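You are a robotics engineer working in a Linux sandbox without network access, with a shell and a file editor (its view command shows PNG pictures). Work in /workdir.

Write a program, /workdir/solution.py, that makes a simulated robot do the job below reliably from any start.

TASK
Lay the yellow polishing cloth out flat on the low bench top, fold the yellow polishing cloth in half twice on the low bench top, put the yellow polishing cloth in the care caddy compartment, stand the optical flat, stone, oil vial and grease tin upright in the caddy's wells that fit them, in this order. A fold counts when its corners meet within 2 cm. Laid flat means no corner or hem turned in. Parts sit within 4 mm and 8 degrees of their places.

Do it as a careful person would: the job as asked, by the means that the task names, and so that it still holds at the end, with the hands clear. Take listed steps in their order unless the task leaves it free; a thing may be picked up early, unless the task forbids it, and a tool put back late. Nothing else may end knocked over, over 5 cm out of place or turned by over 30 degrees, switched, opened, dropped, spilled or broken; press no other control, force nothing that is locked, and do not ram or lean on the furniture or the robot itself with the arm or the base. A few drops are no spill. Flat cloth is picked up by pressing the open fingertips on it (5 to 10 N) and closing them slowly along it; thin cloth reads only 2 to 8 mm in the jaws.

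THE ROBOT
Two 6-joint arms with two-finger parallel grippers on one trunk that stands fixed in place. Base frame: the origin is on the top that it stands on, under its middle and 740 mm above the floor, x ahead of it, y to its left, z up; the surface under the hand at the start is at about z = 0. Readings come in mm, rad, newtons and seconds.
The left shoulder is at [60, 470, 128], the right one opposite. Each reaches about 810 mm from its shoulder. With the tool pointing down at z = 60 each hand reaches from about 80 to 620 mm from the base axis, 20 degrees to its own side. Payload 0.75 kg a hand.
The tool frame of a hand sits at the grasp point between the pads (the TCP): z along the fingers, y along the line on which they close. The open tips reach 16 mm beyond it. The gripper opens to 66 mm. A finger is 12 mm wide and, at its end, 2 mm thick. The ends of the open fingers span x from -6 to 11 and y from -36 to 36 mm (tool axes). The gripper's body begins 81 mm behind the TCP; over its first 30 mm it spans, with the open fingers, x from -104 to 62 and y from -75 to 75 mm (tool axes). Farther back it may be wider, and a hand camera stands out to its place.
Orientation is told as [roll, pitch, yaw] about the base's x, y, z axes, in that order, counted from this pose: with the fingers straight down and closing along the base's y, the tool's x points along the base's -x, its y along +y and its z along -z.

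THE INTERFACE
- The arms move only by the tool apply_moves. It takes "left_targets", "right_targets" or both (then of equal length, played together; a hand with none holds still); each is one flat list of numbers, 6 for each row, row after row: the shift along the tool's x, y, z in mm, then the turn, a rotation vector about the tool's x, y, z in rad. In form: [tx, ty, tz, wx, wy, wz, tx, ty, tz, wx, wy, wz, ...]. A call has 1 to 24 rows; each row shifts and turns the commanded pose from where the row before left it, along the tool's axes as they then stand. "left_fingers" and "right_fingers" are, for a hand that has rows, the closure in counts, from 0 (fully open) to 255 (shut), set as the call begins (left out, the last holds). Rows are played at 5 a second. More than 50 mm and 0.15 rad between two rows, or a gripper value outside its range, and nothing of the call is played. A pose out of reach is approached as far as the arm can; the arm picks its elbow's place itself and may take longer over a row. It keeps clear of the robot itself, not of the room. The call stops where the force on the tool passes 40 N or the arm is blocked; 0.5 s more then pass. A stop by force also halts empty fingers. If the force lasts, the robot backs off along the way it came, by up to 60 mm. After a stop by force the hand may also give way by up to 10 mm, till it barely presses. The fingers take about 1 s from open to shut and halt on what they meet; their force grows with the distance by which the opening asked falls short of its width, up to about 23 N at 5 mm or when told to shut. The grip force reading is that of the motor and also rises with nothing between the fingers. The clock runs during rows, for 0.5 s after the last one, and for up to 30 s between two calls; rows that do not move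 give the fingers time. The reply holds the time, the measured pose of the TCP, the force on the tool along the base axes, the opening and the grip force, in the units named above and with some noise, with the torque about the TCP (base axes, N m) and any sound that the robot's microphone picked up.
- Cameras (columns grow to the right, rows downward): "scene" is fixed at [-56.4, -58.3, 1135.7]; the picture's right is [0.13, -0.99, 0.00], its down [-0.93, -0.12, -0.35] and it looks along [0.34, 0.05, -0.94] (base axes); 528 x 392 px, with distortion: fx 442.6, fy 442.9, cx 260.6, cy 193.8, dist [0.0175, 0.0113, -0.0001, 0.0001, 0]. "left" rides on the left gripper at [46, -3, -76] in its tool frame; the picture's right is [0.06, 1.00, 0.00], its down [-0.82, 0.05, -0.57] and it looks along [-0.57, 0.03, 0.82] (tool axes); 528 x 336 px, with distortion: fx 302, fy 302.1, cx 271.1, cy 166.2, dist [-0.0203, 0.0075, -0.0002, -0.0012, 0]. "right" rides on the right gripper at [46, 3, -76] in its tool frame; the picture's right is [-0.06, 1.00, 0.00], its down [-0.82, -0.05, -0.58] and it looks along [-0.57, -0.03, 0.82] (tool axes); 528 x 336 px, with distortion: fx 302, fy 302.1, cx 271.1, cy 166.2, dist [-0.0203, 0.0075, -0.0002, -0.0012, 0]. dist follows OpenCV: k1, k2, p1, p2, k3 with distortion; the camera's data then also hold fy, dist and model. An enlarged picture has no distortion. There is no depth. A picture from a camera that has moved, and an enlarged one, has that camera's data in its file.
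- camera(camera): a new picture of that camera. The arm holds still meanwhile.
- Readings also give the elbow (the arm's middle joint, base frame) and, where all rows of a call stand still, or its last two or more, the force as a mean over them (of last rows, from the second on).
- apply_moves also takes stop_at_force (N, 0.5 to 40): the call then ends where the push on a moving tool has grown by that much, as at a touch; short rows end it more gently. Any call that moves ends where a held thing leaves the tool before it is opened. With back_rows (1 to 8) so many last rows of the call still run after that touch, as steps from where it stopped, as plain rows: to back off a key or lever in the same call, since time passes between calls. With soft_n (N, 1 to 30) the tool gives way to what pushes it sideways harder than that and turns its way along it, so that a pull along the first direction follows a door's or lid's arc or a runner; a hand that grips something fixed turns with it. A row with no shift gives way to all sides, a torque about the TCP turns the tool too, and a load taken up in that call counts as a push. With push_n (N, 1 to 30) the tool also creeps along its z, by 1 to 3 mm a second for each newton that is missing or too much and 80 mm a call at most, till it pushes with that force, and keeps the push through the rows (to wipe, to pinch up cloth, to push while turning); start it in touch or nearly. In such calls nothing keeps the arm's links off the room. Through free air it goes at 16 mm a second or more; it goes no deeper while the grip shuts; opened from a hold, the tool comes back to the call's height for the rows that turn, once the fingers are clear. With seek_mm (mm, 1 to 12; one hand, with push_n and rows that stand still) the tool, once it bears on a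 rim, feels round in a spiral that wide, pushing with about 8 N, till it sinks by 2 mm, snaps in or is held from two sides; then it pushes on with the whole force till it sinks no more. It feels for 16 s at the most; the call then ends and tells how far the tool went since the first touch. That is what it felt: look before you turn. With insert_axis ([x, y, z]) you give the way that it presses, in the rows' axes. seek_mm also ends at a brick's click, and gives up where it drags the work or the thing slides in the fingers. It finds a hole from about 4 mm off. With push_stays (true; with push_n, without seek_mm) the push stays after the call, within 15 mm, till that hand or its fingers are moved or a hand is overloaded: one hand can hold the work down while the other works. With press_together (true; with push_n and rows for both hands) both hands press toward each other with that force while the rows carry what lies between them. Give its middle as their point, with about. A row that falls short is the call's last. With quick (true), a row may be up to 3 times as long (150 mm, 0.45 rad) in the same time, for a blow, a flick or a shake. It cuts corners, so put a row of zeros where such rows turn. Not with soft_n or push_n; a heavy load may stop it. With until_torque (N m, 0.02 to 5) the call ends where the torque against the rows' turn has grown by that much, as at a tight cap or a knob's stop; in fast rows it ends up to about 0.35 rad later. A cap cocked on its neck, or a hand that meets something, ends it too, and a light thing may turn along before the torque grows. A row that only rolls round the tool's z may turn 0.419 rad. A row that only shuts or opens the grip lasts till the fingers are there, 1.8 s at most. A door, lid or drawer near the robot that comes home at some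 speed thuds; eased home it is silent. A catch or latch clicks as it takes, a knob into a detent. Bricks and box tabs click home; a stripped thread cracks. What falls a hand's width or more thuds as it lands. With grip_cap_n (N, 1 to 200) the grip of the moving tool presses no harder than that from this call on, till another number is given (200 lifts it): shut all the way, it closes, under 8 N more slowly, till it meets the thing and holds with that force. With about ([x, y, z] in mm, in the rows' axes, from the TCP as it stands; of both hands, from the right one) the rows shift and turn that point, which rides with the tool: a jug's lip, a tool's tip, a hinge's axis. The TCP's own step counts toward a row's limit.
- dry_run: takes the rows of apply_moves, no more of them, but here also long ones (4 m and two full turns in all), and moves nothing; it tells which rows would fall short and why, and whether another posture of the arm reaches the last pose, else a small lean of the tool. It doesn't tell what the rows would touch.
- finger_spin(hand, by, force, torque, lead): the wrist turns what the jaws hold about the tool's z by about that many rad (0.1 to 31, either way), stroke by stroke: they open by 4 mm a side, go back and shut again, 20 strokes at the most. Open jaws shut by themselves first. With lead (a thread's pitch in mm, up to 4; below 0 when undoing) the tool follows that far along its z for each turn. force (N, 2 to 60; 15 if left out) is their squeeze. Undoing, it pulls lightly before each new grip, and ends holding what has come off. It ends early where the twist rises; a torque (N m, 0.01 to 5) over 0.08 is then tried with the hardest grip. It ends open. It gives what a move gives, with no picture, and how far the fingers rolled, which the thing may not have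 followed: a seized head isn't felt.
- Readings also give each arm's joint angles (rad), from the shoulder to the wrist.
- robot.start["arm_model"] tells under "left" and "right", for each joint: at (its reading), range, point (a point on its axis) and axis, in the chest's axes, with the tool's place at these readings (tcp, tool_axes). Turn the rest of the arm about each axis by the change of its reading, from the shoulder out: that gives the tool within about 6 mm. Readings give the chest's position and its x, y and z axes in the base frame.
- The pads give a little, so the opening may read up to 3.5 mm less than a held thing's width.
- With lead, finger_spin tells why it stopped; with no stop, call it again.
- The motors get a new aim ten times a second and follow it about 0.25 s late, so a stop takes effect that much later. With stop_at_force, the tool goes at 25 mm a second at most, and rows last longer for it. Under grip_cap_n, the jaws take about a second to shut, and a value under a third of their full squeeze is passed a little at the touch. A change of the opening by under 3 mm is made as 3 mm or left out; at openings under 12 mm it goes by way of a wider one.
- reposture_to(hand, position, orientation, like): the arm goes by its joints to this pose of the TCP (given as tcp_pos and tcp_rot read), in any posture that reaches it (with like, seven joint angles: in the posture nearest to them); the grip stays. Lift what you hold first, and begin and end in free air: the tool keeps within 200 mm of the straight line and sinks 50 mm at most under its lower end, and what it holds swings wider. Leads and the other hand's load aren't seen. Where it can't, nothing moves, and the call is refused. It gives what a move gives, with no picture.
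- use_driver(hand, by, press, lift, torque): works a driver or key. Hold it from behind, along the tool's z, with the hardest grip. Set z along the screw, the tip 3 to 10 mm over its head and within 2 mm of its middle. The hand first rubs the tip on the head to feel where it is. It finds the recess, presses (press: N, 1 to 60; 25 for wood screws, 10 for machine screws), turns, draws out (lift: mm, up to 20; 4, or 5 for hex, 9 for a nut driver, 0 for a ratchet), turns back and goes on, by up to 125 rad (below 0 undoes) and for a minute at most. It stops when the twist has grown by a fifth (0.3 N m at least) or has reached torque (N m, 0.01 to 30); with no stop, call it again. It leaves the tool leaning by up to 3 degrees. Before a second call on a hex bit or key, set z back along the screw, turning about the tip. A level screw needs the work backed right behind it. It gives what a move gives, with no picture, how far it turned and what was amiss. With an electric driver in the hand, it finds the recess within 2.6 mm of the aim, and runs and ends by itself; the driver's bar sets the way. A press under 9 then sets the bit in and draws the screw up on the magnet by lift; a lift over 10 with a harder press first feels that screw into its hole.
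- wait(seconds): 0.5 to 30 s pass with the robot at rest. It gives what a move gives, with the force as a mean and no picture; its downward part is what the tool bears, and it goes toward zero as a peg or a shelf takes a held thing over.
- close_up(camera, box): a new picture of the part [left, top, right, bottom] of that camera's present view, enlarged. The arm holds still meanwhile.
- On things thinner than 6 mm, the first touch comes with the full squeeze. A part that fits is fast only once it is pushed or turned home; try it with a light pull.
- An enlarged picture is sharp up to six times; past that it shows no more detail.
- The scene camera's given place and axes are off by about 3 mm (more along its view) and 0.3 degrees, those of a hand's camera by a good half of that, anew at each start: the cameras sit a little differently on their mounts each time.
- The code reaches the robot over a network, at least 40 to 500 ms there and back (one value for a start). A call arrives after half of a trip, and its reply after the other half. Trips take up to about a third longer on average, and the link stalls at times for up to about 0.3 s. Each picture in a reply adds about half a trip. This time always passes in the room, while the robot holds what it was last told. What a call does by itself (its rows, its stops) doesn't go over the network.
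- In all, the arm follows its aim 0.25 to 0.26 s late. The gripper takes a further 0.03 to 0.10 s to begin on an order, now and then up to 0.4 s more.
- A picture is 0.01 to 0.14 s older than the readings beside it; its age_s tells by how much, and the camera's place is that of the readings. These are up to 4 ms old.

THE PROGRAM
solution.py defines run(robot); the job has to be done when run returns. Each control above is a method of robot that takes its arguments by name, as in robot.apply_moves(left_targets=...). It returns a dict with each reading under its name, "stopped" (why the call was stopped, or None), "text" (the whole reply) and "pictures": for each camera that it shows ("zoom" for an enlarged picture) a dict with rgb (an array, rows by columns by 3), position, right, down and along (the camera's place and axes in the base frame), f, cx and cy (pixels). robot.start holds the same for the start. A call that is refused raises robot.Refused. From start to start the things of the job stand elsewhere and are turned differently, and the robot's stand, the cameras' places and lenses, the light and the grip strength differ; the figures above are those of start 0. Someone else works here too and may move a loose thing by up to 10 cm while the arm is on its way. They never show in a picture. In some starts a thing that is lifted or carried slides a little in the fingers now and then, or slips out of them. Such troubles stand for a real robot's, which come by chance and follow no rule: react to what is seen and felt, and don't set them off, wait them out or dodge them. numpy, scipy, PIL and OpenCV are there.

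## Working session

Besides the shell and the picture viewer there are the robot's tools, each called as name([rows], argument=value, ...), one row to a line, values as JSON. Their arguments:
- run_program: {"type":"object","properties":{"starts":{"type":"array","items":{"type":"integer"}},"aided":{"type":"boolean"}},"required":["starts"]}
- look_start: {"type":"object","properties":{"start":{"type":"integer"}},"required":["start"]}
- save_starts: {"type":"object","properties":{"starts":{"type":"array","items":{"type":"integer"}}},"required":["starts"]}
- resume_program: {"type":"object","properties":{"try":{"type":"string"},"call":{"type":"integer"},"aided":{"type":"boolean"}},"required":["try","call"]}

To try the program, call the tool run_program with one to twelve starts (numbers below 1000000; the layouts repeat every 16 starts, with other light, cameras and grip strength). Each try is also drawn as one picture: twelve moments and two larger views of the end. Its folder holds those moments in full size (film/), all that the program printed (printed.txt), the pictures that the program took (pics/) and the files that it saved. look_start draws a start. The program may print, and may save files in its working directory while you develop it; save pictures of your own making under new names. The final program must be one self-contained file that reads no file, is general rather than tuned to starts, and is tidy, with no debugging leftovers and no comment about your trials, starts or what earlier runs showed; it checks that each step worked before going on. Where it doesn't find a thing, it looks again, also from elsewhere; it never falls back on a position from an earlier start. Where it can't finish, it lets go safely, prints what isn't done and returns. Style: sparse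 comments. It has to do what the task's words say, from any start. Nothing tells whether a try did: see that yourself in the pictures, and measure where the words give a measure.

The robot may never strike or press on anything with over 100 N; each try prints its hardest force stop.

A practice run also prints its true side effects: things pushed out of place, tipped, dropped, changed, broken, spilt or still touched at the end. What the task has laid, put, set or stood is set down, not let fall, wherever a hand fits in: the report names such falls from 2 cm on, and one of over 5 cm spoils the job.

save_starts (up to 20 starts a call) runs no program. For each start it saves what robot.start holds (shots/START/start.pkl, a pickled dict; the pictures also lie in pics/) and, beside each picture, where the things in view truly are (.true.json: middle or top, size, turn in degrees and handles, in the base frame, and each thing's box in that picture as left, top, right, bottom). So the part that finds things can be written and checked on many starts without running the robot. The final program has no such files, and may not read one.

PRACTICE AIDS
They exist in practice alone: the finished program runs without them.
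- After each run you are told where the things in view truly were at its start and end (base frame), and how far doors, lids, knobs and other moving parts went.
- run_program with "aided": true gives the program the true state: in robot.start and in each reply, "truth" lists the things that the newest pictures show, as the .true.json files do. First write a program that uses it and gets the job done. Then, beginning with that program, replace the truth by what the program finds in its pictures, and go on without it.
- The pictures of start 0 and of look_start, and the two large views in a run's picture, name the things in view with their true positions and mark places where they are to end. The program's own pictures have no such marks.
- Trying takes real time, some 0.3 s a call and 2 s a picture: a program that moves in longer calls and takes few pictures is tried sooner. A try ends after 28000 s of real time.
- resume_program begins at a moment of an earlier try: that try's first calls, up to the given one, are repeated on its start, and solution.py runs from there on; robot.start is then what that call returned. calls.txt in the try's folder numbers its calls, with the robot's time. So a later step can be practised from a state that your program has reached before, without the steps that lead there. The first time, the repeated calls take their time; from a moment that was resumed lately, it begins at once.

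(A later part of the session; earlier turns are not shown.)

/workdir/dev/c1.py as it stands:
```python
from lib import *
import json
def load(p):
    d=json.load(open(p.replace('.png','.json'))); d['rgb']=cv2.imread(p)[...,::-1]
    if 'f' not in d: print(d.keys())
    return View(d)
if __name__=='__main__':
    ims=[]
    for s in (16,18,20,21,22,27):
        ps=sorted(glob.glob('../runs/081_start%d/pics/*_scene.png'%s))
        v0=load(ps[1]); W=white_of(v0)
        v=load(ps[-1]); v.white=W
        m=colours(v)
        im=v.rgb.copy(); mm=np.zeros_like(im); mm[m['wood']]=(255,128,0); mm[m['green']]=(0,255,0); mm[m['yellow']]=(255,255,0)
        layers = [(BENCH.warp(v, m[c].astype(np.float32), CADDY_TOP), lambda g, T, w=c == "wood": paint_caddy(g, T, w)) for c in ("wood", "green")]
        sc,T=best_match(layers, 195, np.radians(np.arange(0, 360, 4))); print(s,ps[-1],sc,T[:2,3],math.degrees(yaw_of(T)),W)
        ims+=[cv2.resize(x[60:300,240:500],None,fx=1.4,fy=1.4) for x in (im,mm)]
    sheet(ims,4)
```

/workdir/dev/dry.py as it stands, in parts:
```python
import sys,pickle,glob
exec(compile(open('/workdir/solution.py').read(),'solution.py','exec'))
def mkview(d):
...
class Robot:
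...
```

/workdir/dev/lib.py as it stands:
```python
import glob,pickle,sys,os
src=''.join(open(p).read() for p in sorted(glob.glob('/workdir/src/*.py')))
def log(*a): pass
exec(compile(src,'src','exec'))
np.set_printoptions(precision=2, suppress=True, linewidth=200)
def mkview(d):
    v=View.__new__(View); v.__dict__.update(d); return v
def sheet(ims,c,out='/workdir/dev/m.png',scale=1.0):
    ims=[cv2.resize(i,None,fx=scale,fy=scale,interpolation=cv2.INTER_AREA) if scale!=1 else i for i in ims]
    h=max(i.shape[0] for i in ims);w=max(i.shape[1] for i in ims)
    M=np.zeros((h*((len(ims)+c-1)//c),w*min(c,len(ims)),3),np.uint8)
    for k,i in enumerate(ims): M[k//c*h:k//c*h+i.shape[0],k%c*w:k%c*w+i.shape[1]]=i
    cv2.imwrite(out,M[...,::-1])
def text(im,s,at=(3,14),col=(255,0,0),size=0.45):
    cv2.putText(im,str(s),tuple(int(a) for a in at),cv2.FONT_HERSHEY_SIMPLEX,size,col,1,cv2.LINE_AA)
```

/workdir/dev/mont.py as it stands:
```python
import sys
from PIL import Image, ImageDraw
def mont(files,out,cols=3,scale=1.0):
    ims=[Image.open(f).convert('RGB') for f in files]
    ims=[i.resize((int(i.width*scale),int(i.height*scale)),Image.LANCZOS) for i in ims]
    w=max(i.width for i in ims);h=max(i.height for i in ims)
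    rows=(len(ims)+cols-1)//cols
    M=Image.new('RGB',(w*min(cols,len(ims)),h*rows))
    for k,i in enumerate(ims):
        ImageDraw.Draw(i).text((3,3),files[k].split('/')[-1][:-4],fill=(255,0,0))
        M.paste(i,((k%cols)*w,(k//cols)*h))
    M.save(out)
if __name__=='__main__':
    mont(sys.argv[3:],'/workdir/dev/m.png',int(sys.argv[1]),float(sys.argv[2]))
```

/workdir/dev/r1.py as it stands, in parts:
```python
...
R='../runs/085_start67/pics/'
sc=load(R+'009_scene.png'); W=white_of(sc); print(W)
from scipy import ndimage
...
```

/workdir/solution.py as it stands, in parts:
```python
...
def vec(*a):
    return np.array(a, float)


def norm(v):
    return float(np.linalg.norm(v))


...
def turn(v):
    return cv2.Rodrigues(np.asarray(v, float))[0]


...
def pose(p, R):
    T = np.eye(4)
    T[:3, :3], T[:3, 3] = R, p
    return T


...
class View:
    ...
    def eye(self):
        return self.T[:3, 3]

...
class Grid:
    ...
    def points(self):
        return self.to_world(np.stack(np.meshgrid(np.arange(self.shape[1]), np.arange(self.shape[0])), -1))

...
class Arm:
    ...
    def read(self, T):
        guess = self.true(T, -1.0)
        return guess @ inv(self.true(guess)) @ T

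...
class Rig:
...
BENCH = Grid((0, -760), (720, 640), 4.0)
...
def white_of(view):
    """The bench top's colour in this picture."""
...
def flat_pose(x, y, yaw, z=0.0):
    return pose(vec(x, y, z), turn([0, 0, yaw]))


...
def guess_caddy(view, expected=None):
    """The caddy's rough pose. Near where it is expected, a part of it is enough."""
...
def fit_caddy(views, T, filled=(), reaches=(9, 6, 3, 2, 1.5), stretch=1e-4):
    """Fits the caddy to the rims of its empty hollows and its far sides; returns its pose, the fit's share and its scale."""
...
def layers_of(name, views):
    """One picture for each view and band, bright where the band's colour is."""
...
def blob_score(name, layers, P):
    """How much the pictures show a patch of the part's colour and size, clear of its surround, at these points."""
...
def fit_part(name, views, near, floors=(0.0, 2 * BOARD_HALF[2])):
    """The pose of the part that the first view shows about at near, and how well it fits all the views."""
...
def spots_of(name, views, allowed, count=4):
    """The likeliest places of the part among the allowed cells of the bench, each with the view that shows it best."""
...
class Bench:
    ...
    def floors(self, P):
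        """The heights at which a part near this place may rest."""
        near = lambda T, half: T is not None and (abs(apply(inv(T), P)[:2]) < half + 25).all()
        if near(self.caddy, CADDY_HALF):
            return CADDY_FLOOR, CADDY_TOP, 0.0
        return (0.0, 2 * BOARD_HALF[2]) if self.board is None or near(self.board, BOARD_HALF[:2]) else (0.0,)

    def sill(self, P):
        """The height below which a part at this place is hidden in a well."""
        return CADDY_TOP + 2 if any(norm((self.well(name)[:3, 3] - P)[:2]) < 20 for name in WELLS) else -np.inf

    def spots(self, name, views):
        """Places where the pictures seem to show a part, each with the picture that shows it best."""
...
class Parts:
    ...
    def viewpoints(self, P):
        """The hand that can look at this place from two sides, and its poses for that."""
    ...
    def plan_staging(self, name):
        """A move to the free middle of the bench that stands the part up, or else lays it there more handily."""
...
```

View /workdir/dev/m.png

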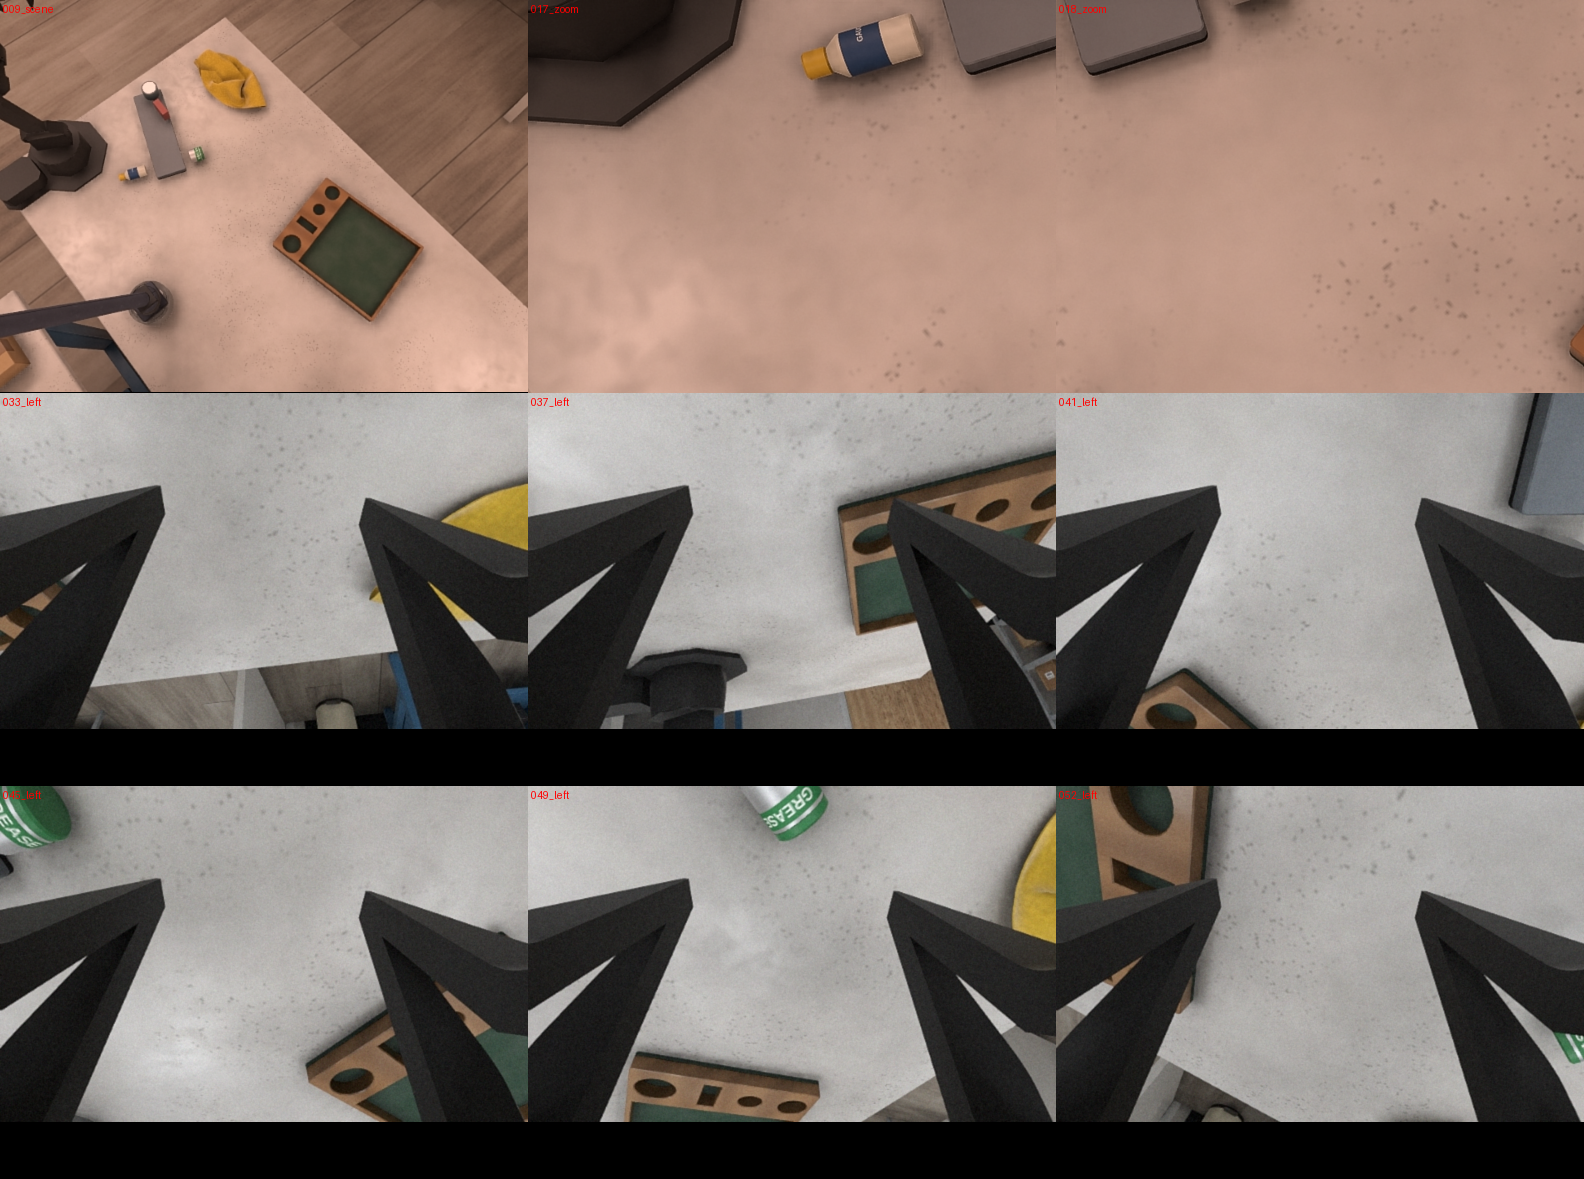

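```bash
cd /workdir/dev; R=../runs/085_start56/pics; python3 mont.py 4 0.75 $R/61[2-5]_*.png $R/619_left.png $R/623_left.png $R/626_left.png $R/632_left.png $R/64[1-7]_*.png $R/65[0-1]_*.png $R/66[0-9]_*.png; sed -n 560,640p ../runs/085_start56/calls.txt | tr '\n' ';'
```

```text
560 1073.2 s apply_moves;561 1075.9 s apply_moves;562 1076.9 s apply_moves;563 1077.0 s camera;564 1077.2 s close_up;565 1077.4 s camera;566 1077.8 s close_up;567 1078.0 s camera;568 1078.1 s close_up;569 1084.3 s apply_moves;570 1085.3 s apply_moves;571 1086.3 s apply_moves;572 1086.4 s camera;573 1092.1 s apply_moves;574 1094.3 s apply_moves;575 1095.3 s apply_moves;576 1095.4 s camera;577 1102.1 s apply_moves;578 1103.1 s apply_moves;579 1103.2 s camera;580 1104.5 s apply_moves;581 1105.5 s apply_moves;582 1106.4 s apply_moves;583 1107.2 s apply_moves;584 1109.2 s apply_moves;585 1109.3 s camera;586 1111.9 s apply_moves;587 1117.4 s apply_moves;588 1118.8 s apply_moves;589 1120.8 s apply_moves;590 1122.4 s apply_moves;591 1127.9 s apply_moves;592 1129.3 s apply_moves;593 1130.3 s apply_moves;594 1130.4 s camera;595 1130.5 s close_up;596 1130.7 s camera;597 1130.9 s close_up;598 1131.0 s close_up;599 1131.2 s close_up;600 1131.3 s close_up;601 1131.6 s camera;602 1131.8 s close_up;603 1131.9 s close_up;604 1132.1 s close_up;605 1132.2 s close_up;606 1132.4 s close_up;607 1132.6 s close_up;608 1132.7 s close_up;609 1132.9 s close_up;610 1133.0 s close_up;611 1133.2 s close_up;612 1133.3 s close_up;613 1133.5 s close_up;614 1133.7 s close_up;615 1133.8 s close_up;616 1134.0 s close_up;617 1134.1 s close_up;618 1134.3 s close_up;619 1134.5 s close_up;620 1134.6 s close_up;621 1134.8 s close_up;622 1134.9 s close_up;623 1141.3 s apply_moves;624 1142.3 s apply_moves;625 1143.3 s apply_moves;626 1143.4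 s camera;627 1148.2 s apply_moves;628 1149.3 s apply_moves;629 1149.4 s camera;630 1154.0 s apply_moves;631 1155.0 s apply_moves;632 1155.1 s camera;633 1155.3 s close_up;634 1161.1 s apply_moves;635 1162.3 s apply_moves;636 1163.3 s apply_moves;637 1163.4 s camera;638 1168.3 s apply_moves;639 1169.3 s apply_moves;640 1169.4 s camera;
```

View /workdir/dev/m.png

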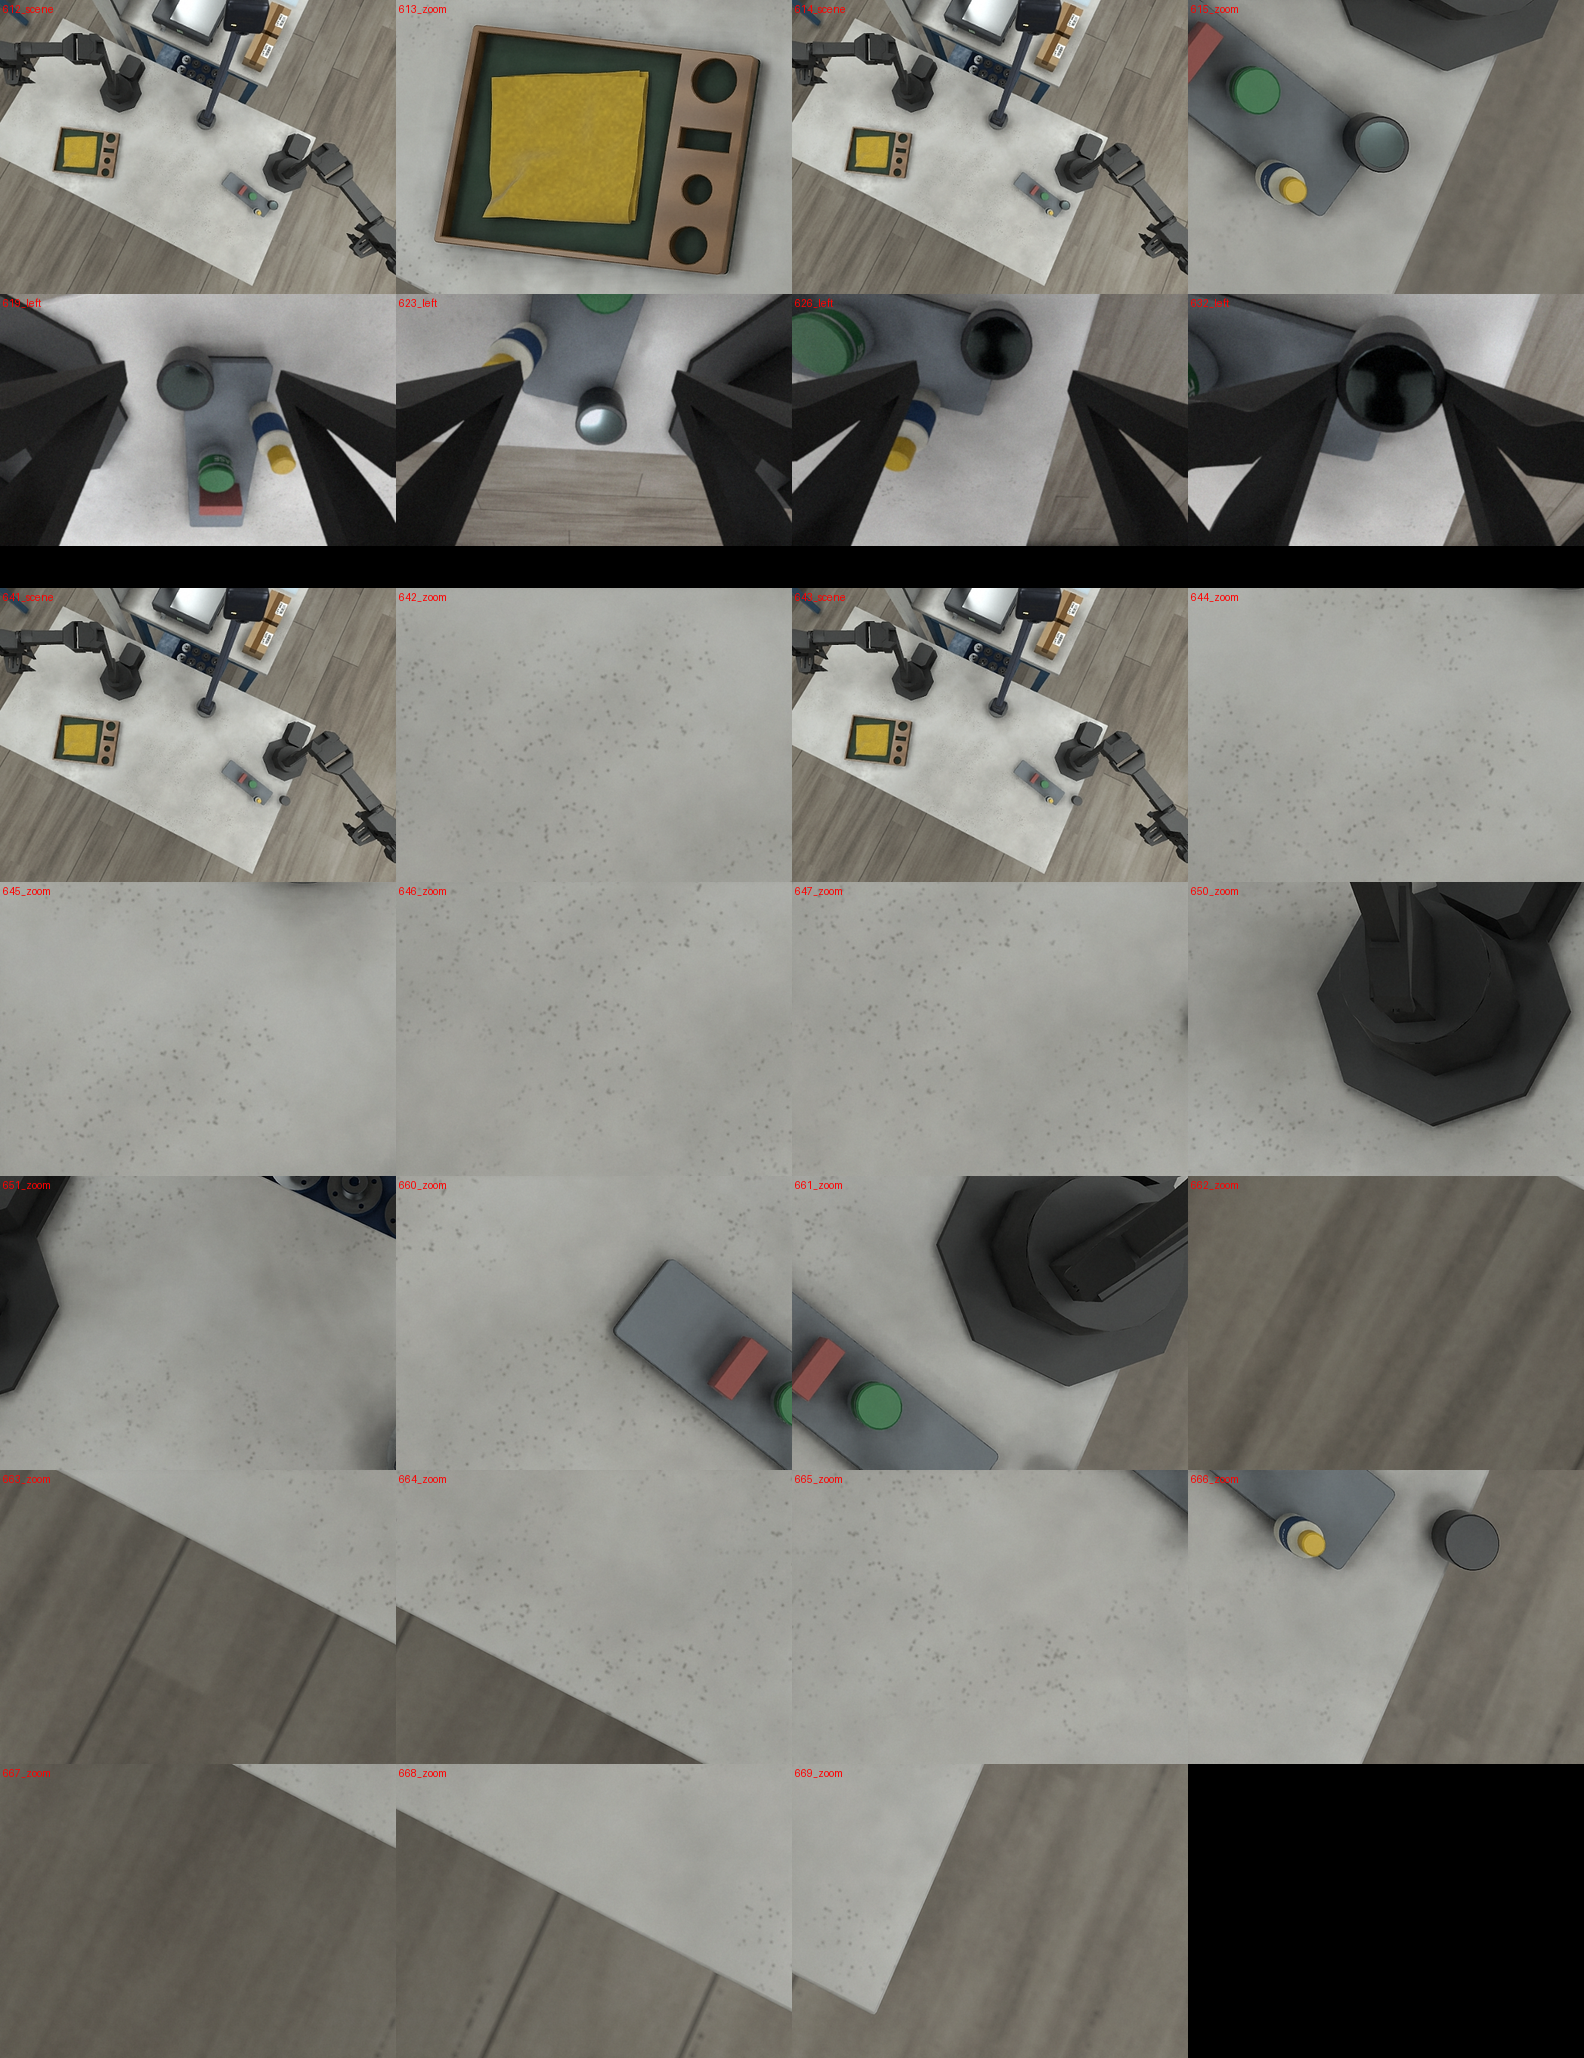

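```bash
cd /workdir/dev; R=../runs/085_start56/pics; python3 mont.py 4 0.75 $R/67[3-9]_*.png $R/680*.png $R/68[47]*.png $R/69[1-8]*.png $R/70[0-9]*.png $R/71*.png $R/720*.png; cat > r2.py <<'E'
from c1 import *
exec(open('dry.py').read().replace("exec(compile(open('/workdir/solution.py').read(),'solution.py','exec'))",""))
R='../runs/085_start56/pics/'
sc=load(R+'648_scene.png'); W=white_of(load(R+'009_scene.png')); sc.white=W
z=[load(R+'%d_zoom.png'%k) for k in range(649,670)]
for v in z: v.white=W
rig=Rig(Robot(8)); bench=Bench(rig)
bench.caddy=guess_caddy(sc); v=load(R+'613_zoom.png'); bench.caddy=fit_caddy([v],bench.caddy)[0]; print(bench.caddy[:3,3])
bench.board=flat_pose(249,346,math.radians(78))
for spot,view,T,q in bench.spots('flat',z): print(spot,T[:3,3],T[:3,2],q)
P = BENCH.points()
allowed = (P[..., 0] < 680) & (P[..., 1] < 600) & (np.linalg.norm(P, axis=2) > 70)
for arm in rig.arm.values(): allowed &= np.linalg.norm(P - arm.shoulder[:2], axis=2) > 120
for spot,view in spots_of('flat',z,allowed,10):
    view=copy.copy(view); view.floor=bench.sill(spot)
    print(spot,blob_score('flat',layers_of('flat',[view]),spot[None]),fit_part('flat',[view],spot,bench.floors(spot))[1])
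bench.parts={'stone':flat_pose(242,312,math.radians(78),35),'vial':flat_pose(303,415,0,54),'tin':flat_pose(247,367,0,36)}
parts=Parts(bench)
for R_ in (np.eye(3),turn([math.pi,0,0])):
    bench.parts['flat']=pose(vec(248,546,16),R_)
    try:
        p=parts.plan_staging('flat'); print(p[0],p[1][:3,2],p[3][:3,2:].T)
        bench.parts['flat']=p[3]; p=parts.plan_staging('flat'); print(p[0],p[1][:3,2],p[3][:3,2:].T)
    except Failed as e: print(e)
print(parts.viewpoints(vec(248,546,25))[0])
E
python3 r2.py
```

```text
Traceback (most recent call last):
  File "/workdir/dev/r2.py", line 4, in <module>
    sc=load(R+'648_scene.png'); W=white_of(load(R+'009_scene.png')); sc.white=W
                                           ~~~~^^^^^^^^^^^^^^^^^^^
  File "/workdir/dev/c1.py", line 4, in load
    d=json.load(open(p.replace('.png','.json'))); d['rgb']=cv2.imread(p)[...,::-1]
                ~~~~^^^^^^^^^^^^^^^^^^^^^^^^^^^
FileNotFoundError: [Errno 2] No such file or directory: '../runs/085_start56/pics/009_scene.json'
```

View /workdir/dev/m.png

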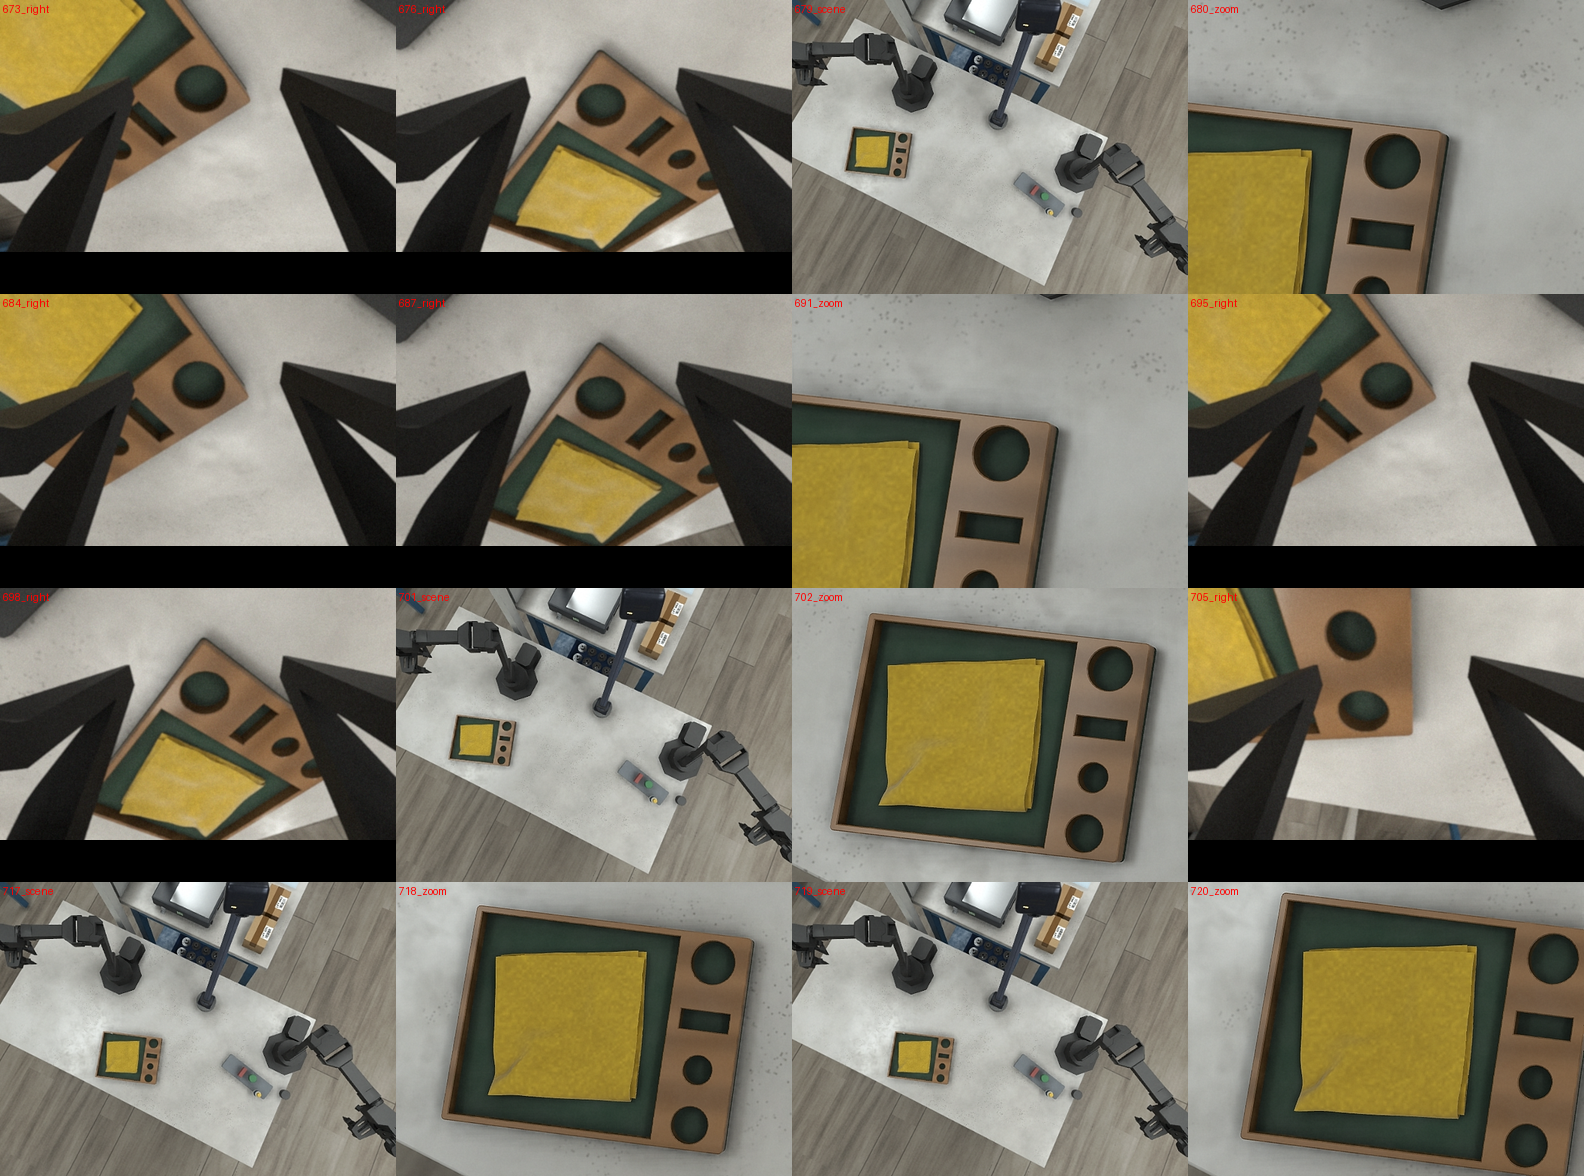

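```bash
cd /workdir; wc -l src/*.py; cat src/10_rig.py
```

```text
   289 src/00_base.py
   306 src/10_rig.py
   320 src/20_see.py
   221 src/25_parts.py
   242 src/30_job.py
   581 src/40_cloth.py
   313 src/50_parts.py
    74 src/60_run.py
  2346 total


# ---------------------------------------------------------------- motion and looking

FELL_SHORT = "fell short"


class Rig:
    def __init__(self, robot):
        self.robot = robot
        self.state = dict(robot.start)
        chest = np.array(self.state["chest position"], float)
        self.arm = {h: Arm(robot.start["arm_model"][h], chest) for h in HANDS}
        self.white, self.scene_scale = None, 1.0
        self.scene = self.picture("scene")
        self.speckles = None
        self.mount_error = {h: np.zeros(3) for h in HANDS}

    def call(self, name, **args):
        try:
            reply = getattr(self.robot, name)(**args)
        except self.robot.Refused as refusal:
            raise Failed("the robot refused a call: %s" % refusal) from None
        self.state.update({k: v for k, v in reply.items() if k != "pictures"})
        return reply

    def check_time(self, allowed):
        if self.state["time_s"] > allowed:
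            raise OutOfTime("the time allowed is used up")

    def reading(self, hand):
        R = Rotation.from_euler("xyz", self.state[hand + "_tcp_rot"]).as_matrix() @ DOWN_AXES
        return pose(self.state[hand + "_tcp_pos"], R)

    def where(self, hand):
        return self.arm[hand].true(self.reading(hand))

    def width(self, hand):
        return self.state[hand + "_grip_width"]

    def picture(self, camera):
        view = View(self.call("camera", camera=camera)["pictures"][camera])
        view.white = self.white if camera == "scene" and self.white is not None else white_of(view)
        view.T[2, 3] /= self.scene_scale if camera == "scene" else 1.0
        return view

    def close_up(self, box):
        view = View(self.call("close_up", camera="scene", box=[int(round(b)) for b in box])["pictures"]["zoom"])
        view.white = self.scene.white
        view.T[2, 3] /= self.scene_scale
        return view

    def zoom(self, points):
        """A close-up of the scene camera that holds these points."""
        uv = self.scene.project(points)
        size = vec(self.scene.w, self.scene.h)
        half = size / 2 * np.clip((np.ptp(uv, axis=0) / size).max() + 0.01, 1 / 6, 1.0)
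        mid = np.clip((uv.min(0) + uv.max(0)) / 2, half, size - half)
        return self.close_up([*(mid - half), *(mid + half)])

    def tiles(self, lo, hi, span=330.0):
        """Close-ups that cover this part of the bench, each about span mm wide."""
        size = vec(self.scene.w, self.scene.h)
        uv = self.scene.project(np.dstack([Grid(lo, np.add(hi, 20), 20).points()] * 2)[..., :3] * [1, 1, 0]).reshape(-1, 2)
        uv = uv[((uv > 0) & (uv < size)).all(1)]
        mid = at(np.add(lo, hi) / 2, 0)
        box = size * np.clip(span * self.scene.K[0, 0] / norm(mid - self.scene.eye) / size[0], 1 / 6, 1.0)
        counts = np.maximum(1, np.ceil((np.ptp(uv, axis=0) - 0.1 * box) / (0.9 * box))).astype(int)
        slack = np.minimum(np.ptp(uv, axis=0) - box, 0) / 2
        starts = [np.linspace(uv[:, k].min() + slack[k], uv[:, k].max() - box[k] - slack[k], counts[k]) for k in (0, 1)]
        views = []
        for corner in ((u, v) for v in starts[1] for u in starts[0]):
            corner = np.clip(corner, 0, size - box)
            if ((uv > corner + 0.08 * box) & (uv < corner + 0.92 * box)).all(1).any():
                views.append(self.close_up([*corner, *(corner + box)]))
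        return views

    def sight_fingers(self, hand):
        """Finds how the hand's camera truly sits, from where it sees the fingers' edges."""
        view = self.picture(hand)
        view.T = inv(self.reading(hand)) @ view.T
        P, D, half = [], [], self.width(hand) / 2 + 0.65
        for s in (-1, 1):
            rim = np.array([[14.1, half + 14.1, -14], [7.8, half + 2.1, 16], [7.8, half, 16],
                            [-2.1, half, 16], [-9.6, half + 1.2, -14]]) * [1, s, 1]
            for a, b in (rim[0:2], rim[2:4], rim[3:5]):
                marks = np.linspace(0.12, 0.88, 12)
                P += [a + (b - a) * t for t in marks]
                D += [s * unit(b - a)] * len(marks)
        P, D = np.array(P), np.array(D)
        x, share = fit_edges([view], lambda x, _: (P + x, D, np.tile(np.eye(3), (len(P), 1, 1))),
                             [0, 0, 0], [2, 2, 2], (5, 3, 1.5, 1), darker=True)
        if share > 0.7:
            self.mount_error[hand] = x
        return share > 0.7

    def look(self, hand, learn=True):
        """A picture of the hand's camera, placed where it truly is."""
        view = self.picture(hand)
        T, arm = self.reading(hand), self.arm[hand]
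        view.mount = shifted(inv(T) @ view.T, -self.mount_error[hand])
        view.T = view.mount
        view.hidden = fingers_in(view, self.width(hand))
        view.T = arm.true(T) @ view.mount
        view.fixed = bool(learn) and self.speckles is not None and self.locate(view, T, arm)
        view.T = arm.true(T) @ view.mount
        return view

    def locate(self, view, T, arm):
        x = arm.sensitivity(T) @ arm.fit
        for reach in (32, 8, 3) if arm.uncertainty(T) > 2.5 else (10, 3):
            m = self.speckles.matches(view, reach)
            if len(m) >= 12 and reach > 8:
                agree = cv2.estimateAffine2D(m[:, :2].copy(), m[:, 2:].copy(), ransacReprojThreshold=2.0)[1]
                m = m[agree.ravel() > 0]
            if len(m) < 12:
                return False
            uv = view.project(np.c_[m[:, :2], np.zeros(len(m))])

            def misses(x):
                view.T = pose(T[:3, 3] + x[:3], turn(x[3:]) @ T[:3, :3]) @ view.mount
                return np.r_[((view.on_level(uv)[:, :2] - m[:, 2:]) / 0.4).ravel(), x[:3] / 15, x[3:] / 0.1]

            fit = optimize.least_squares(misses, x, loss="soft_l1", x_scale=[1, 1, 1, 0.01, 0.01, 0.01])
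            x = fit.x
            misses(x)
        return len(m) >= 25 and arm.learn(T, x, 2 * np.linalg.inv(fit.jac.T @ fit.jac))

    def play(self, paths, fingers=None, **options):
        """Plays equally long lists of poses, one row each; returns why it stopped, if it did."""
        rows = {}
        for hand, path in paths.items():
            last, rows[hand] = self.reading(hand), []
            for T in path:
                if T is not None and self.arm[hand].margin(T) < -0.15:
                    raise Failed("the %s hand cannot reach %s" % (hand, T[:3, 3].round()))
                T = last if T is None else self.arm[hand].read(T)
                D = inv(last) @ T
                rows[hand].append([*D[:3, 3], *turn_of(D[:3, :3])])
                last = T
        for i in range(0, len(next(iter(rows.values()))), 24):
            args = {h + "_targets": [round(float(x), 5) for r in rows[h][i:i + 24] for x in r] for h in rows}
            for hand, opening in (fingers or {}).items():
                args[hand + "_fingers"] = int(np.clip(round(255 * (1 - opening / FULL_OPEN)), 0, 255))
            stopped = self.call("apply_moves", **args, **options)["stopped"]
            if stopped:
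                return stopped
            for hand, path in paths.items():
                T = path[min(i + 23, len(path) - 1)]
                if T is not None and not options and norm(T[:3, 3] - self.where(hand)[:3, 3]) > 35:
                    return FELL_SHORT
        return None

    def follow(self, ways, step=40.0, twist=0.13, fingers=None, **options):
        """Moves through way points (equally many for each hand) at up to step mm a row."""
        last = {h: self.where(h) for h in ways}
        paths = {h: [] for h in ways}
        for goals in zip(*ways.values()):
            goals = dict(zip(ways, goals))
            gaps = [inv(last[h]) @ goals[h] for h in ways]
            n = max(1, *(math.ceil(max(norm(D[:3, 3]) / step, norm(turn_of(D[:3, :3])) / twist)) for D in gaps))
            for h in ways:
                paths[h] += [between(last[h], goals[h], (i + 1) / n) for i in range(n)]
            last = goals
        return self.play(paths, fingers, **options)

    def lower(self, goals, heights, up=UP, **options):
        """Comes down on the goals in stages, aiming anew each time, as the joints lag."""
        for z in heights:
            stopped = self.follow({h: [shifted(T, z * up)] for h, T in goals.items()}, 13.0, **options)
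            if stopped:
                return stopped
        return None

    def grip(self, openings, rows=5, **options):
        return self.play({h: [None] * rows for h in openings}, openings, **options)

    def press(self, paths, force, fingers=None):
        """Plays rows while the fingertips bear straight down on the bench; leaning hands take turns."""
        if all(self.where(h)[2, 2] < -0.99 for h in paths):
            return self.play(paths, fingers, push_n=force)
        for h, path in paths.items():
            self.play({h: path}, fingers and {h: fingers[h]}, push_n=force, insert_axis=(-self.where(h)[2, :3]).tolist())

    def swing(self, hand, A, B, count=12):
        """Way points from A to B that turn about the shoulder and keep the wrist within its range."""
        arm = self.arm[hand]
        c = at(arm.shoulder, 0)
        spin = lambda angle: pose(c - turn([0, 0, angle]) @ c, turn([0, 0, angle]))
        ends = []
        for T in (A, B):
            angle = bearing(T[:3, 3] - arm.hand * T[:3, 2] - c)
            roll = arm.side * arm.inverse(T)[0][5]
            ends.append((angle, roll, spin(-angle) @ T @ pose(0, turn([0, 0, -roll]))))
        (a, r, A0), (b, s, B0) = ends
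        return [spin(a + (b - a) * t) @ between(A0, B0, t) @ pose(0, turn([0, 0, r + (s - r) * t]))
                for t in np.linspace(0, 1, count + 1)[1:]]

    def within_reach(self, hand, T):
        """The pose, drawn toward the shoulder if it lies too far out, and forward if too near the trunk."""
        arm = self.arm[hand]
        forward = heading(np.sign(arm.shoulder[1]) * (math.pi / 2 - 1.29))
        T = shifted(T, forward * max(0.0, (arm.shoulder + arm.hand * T[:3, 2] - T[:3, 3]) @ forward))
        w = T[:3, 3] - arm.hand * T[:3, 2] - arm.shoulder
        most = (arm.upper + arm.fore) * math.cos(0.19)
        if norm(w) <= most:
            return T
        flat = math.hypot(w[0], w[1])
        return shifted(T, at(w, 0) * (math.sqrt(max(most ** 2 - w[2] ** 2, 1.0)) / flat - 1))

    def eased(self, hand, T):
        """The pose brought within reach, and leaning no more than the wrist allows there."""
        lean = np.cross(T[:3, 2], -UP)
        options = [self.within_reach(hand, pose(T[:3, 3], turn(s * lean) @ T[:3, :3])) for s in np.linspace(0, 1, 6)]
        return next((B for B in options if self.arm[hand].margin(B) > 0), options[0])

    def route(self, goals, height):
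        """Way points up to the height, across, and down to the goals; two hands keep a gap while they turn."""
        ends = [{h: self.where(h) for h in HANDS}, {**{h: self.where(h) for h in HANDS}, **goals}]
        ways = {}
        for hand, B in goals.items():
            high = []
            for end in ends:
                gap = at(end[hand][:3, 3] - end[other(hand)][:3, 3], 0)
                aside = unit(gap) * np.clip((300 - norm(gap)) / 2, 0, 70) * (len(goals) > 1)
                high.append(shifted(end[hand], aside + UP * max(0.0, height - end[hand][2, 3])))
            A = ends[0][hand]
            far = norm((B - A)[:2, 3]) + 300 * norm(turn_of(A[:3, :3].T @ B[:3, :3])) > 15
            way = [shifted(A, UP * (high[0] - A)[2, 3]), high[0]] + self.swing(hand, *high, count=6) if far else [A] * 8
            way.append(shifted(B, UP * (way[-1] - B)[2, 3] * far))
            ways[hand] = [self.eased(hand, T) if far else T for T in way] + [B]
        return ways

    def detour(self, hand, way):
        """Goes by the joints to the end of a way that the wrist cannot follow."""
        arm = self.arm[hand]
        try:
            self.follow({hand: way[:1]})
        except Failed:
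            pass
        T = arm.read(way[-2] if arm.margin(way[-2]) > 0 else way[-1])
        return self.call("reposture_to", hand=hand, position=T[:3, 3].tolist(), like=np.insert(arm.inverse(T)[0], 2, 0).tolist(),
                         orientation=Rotation.from_matrix(T[:3, :3] @ DOWN_AXES).as_euler("xyz").tolist())["stopped"]

    def travel(self, goals, height=150.0, step=44.0, fingers=None):
        for _ in range(3):
            ways = self.route(goals, height)
            try:
                stopped = (self.follow({h: way[:-2] for h, way in ways.items()}, step, fingers=fingers)
                           or self.follow({h: way[-2:] for h, way in ways.items()}, step))
            except Failed:
                stopped = any([self.detour(h, way) for h, way in ways.items()]) or self.follow(
                    {h: way[-1:] for h, way in ways.items()}, step, fingers=fingers)
            if not stopped and all(norm(B[:3, 3] - self.where(h)[:3, 3]) < 25 for h, B in goals.items()):
                return
            height += 30
        raise Failed("a hand did not get to its place")

    def park(self, *hands):
        goals = {}
        for hand in hands or HANDS:
            arm = self.arm[hand]
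            out = -1.05 * arm.side
            goals[hand] = pose(at(arm.shoulder + 290 * heading(out), 250), pointing_down(out))
        goals = {h: T for h, T in goals.items() if norm(T[:3, 3] - self.where(h)[:3, 3]) > 30}
        if goals:
            self.travel(goals, 200.0)


def fingers_in(view, opening):
    """Where the fingers hide the view of a hand's camera, which is placed in the tool's frame."""
    hidden = np.zeros((view.h, view.w), np.uint8)
    for s in (-1, 1):
        finger = [[x + np.sign(x) * 0.24 * d, s * (opening / 2 + t * (2.5 + 0.42 * d)), FINGER_END[2] - d]
                  for d in (0, 68) for x in (-2.5, 8.0) for t in (0, 1)]
        cv2.fillConvexPoly(hidden, cv2.convexHull(view.project(finger).round().astype(np.int32)), 1)
    return cv2.dilate(hidden, disc(4)) > 0


def tip_pose(tip, R):
    return pose(tip - R @ FINGER_END, R)


def tip_of(T):
    return apply(T, FINGER_END)


def leaning(yaw, lean):
    """Tool axes whose closing line stays level while the fingers lean toward the yaw."""
    return pointing_down(yaw, heading(yaw)[:2] * lean)


def stretch_to(arm, tip, R, most=575.0):
    """The pose with its fingertips at tip, leaning as far as the arm's reach demands."""
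    forward = heading(np.sign(arm.shoulder[1]) * (math.pi / 2 - 1.23))
    for _ in range(70):
        T = tip_pose(tip, R)
        w = T[:3, 3] - arm.hand * T[:3, 2] - arm.shoulder
        if w @ forward < 0:
            way = -forward
        elif norm(w) > most or (w[2] > 250 and arm.inverse(T)[0][4] > 2.0):
            way = unit(at(w, 0))
        else:
            break
        R = turn(np.cross(way, UP) * 0.025) @ R
    return T
```

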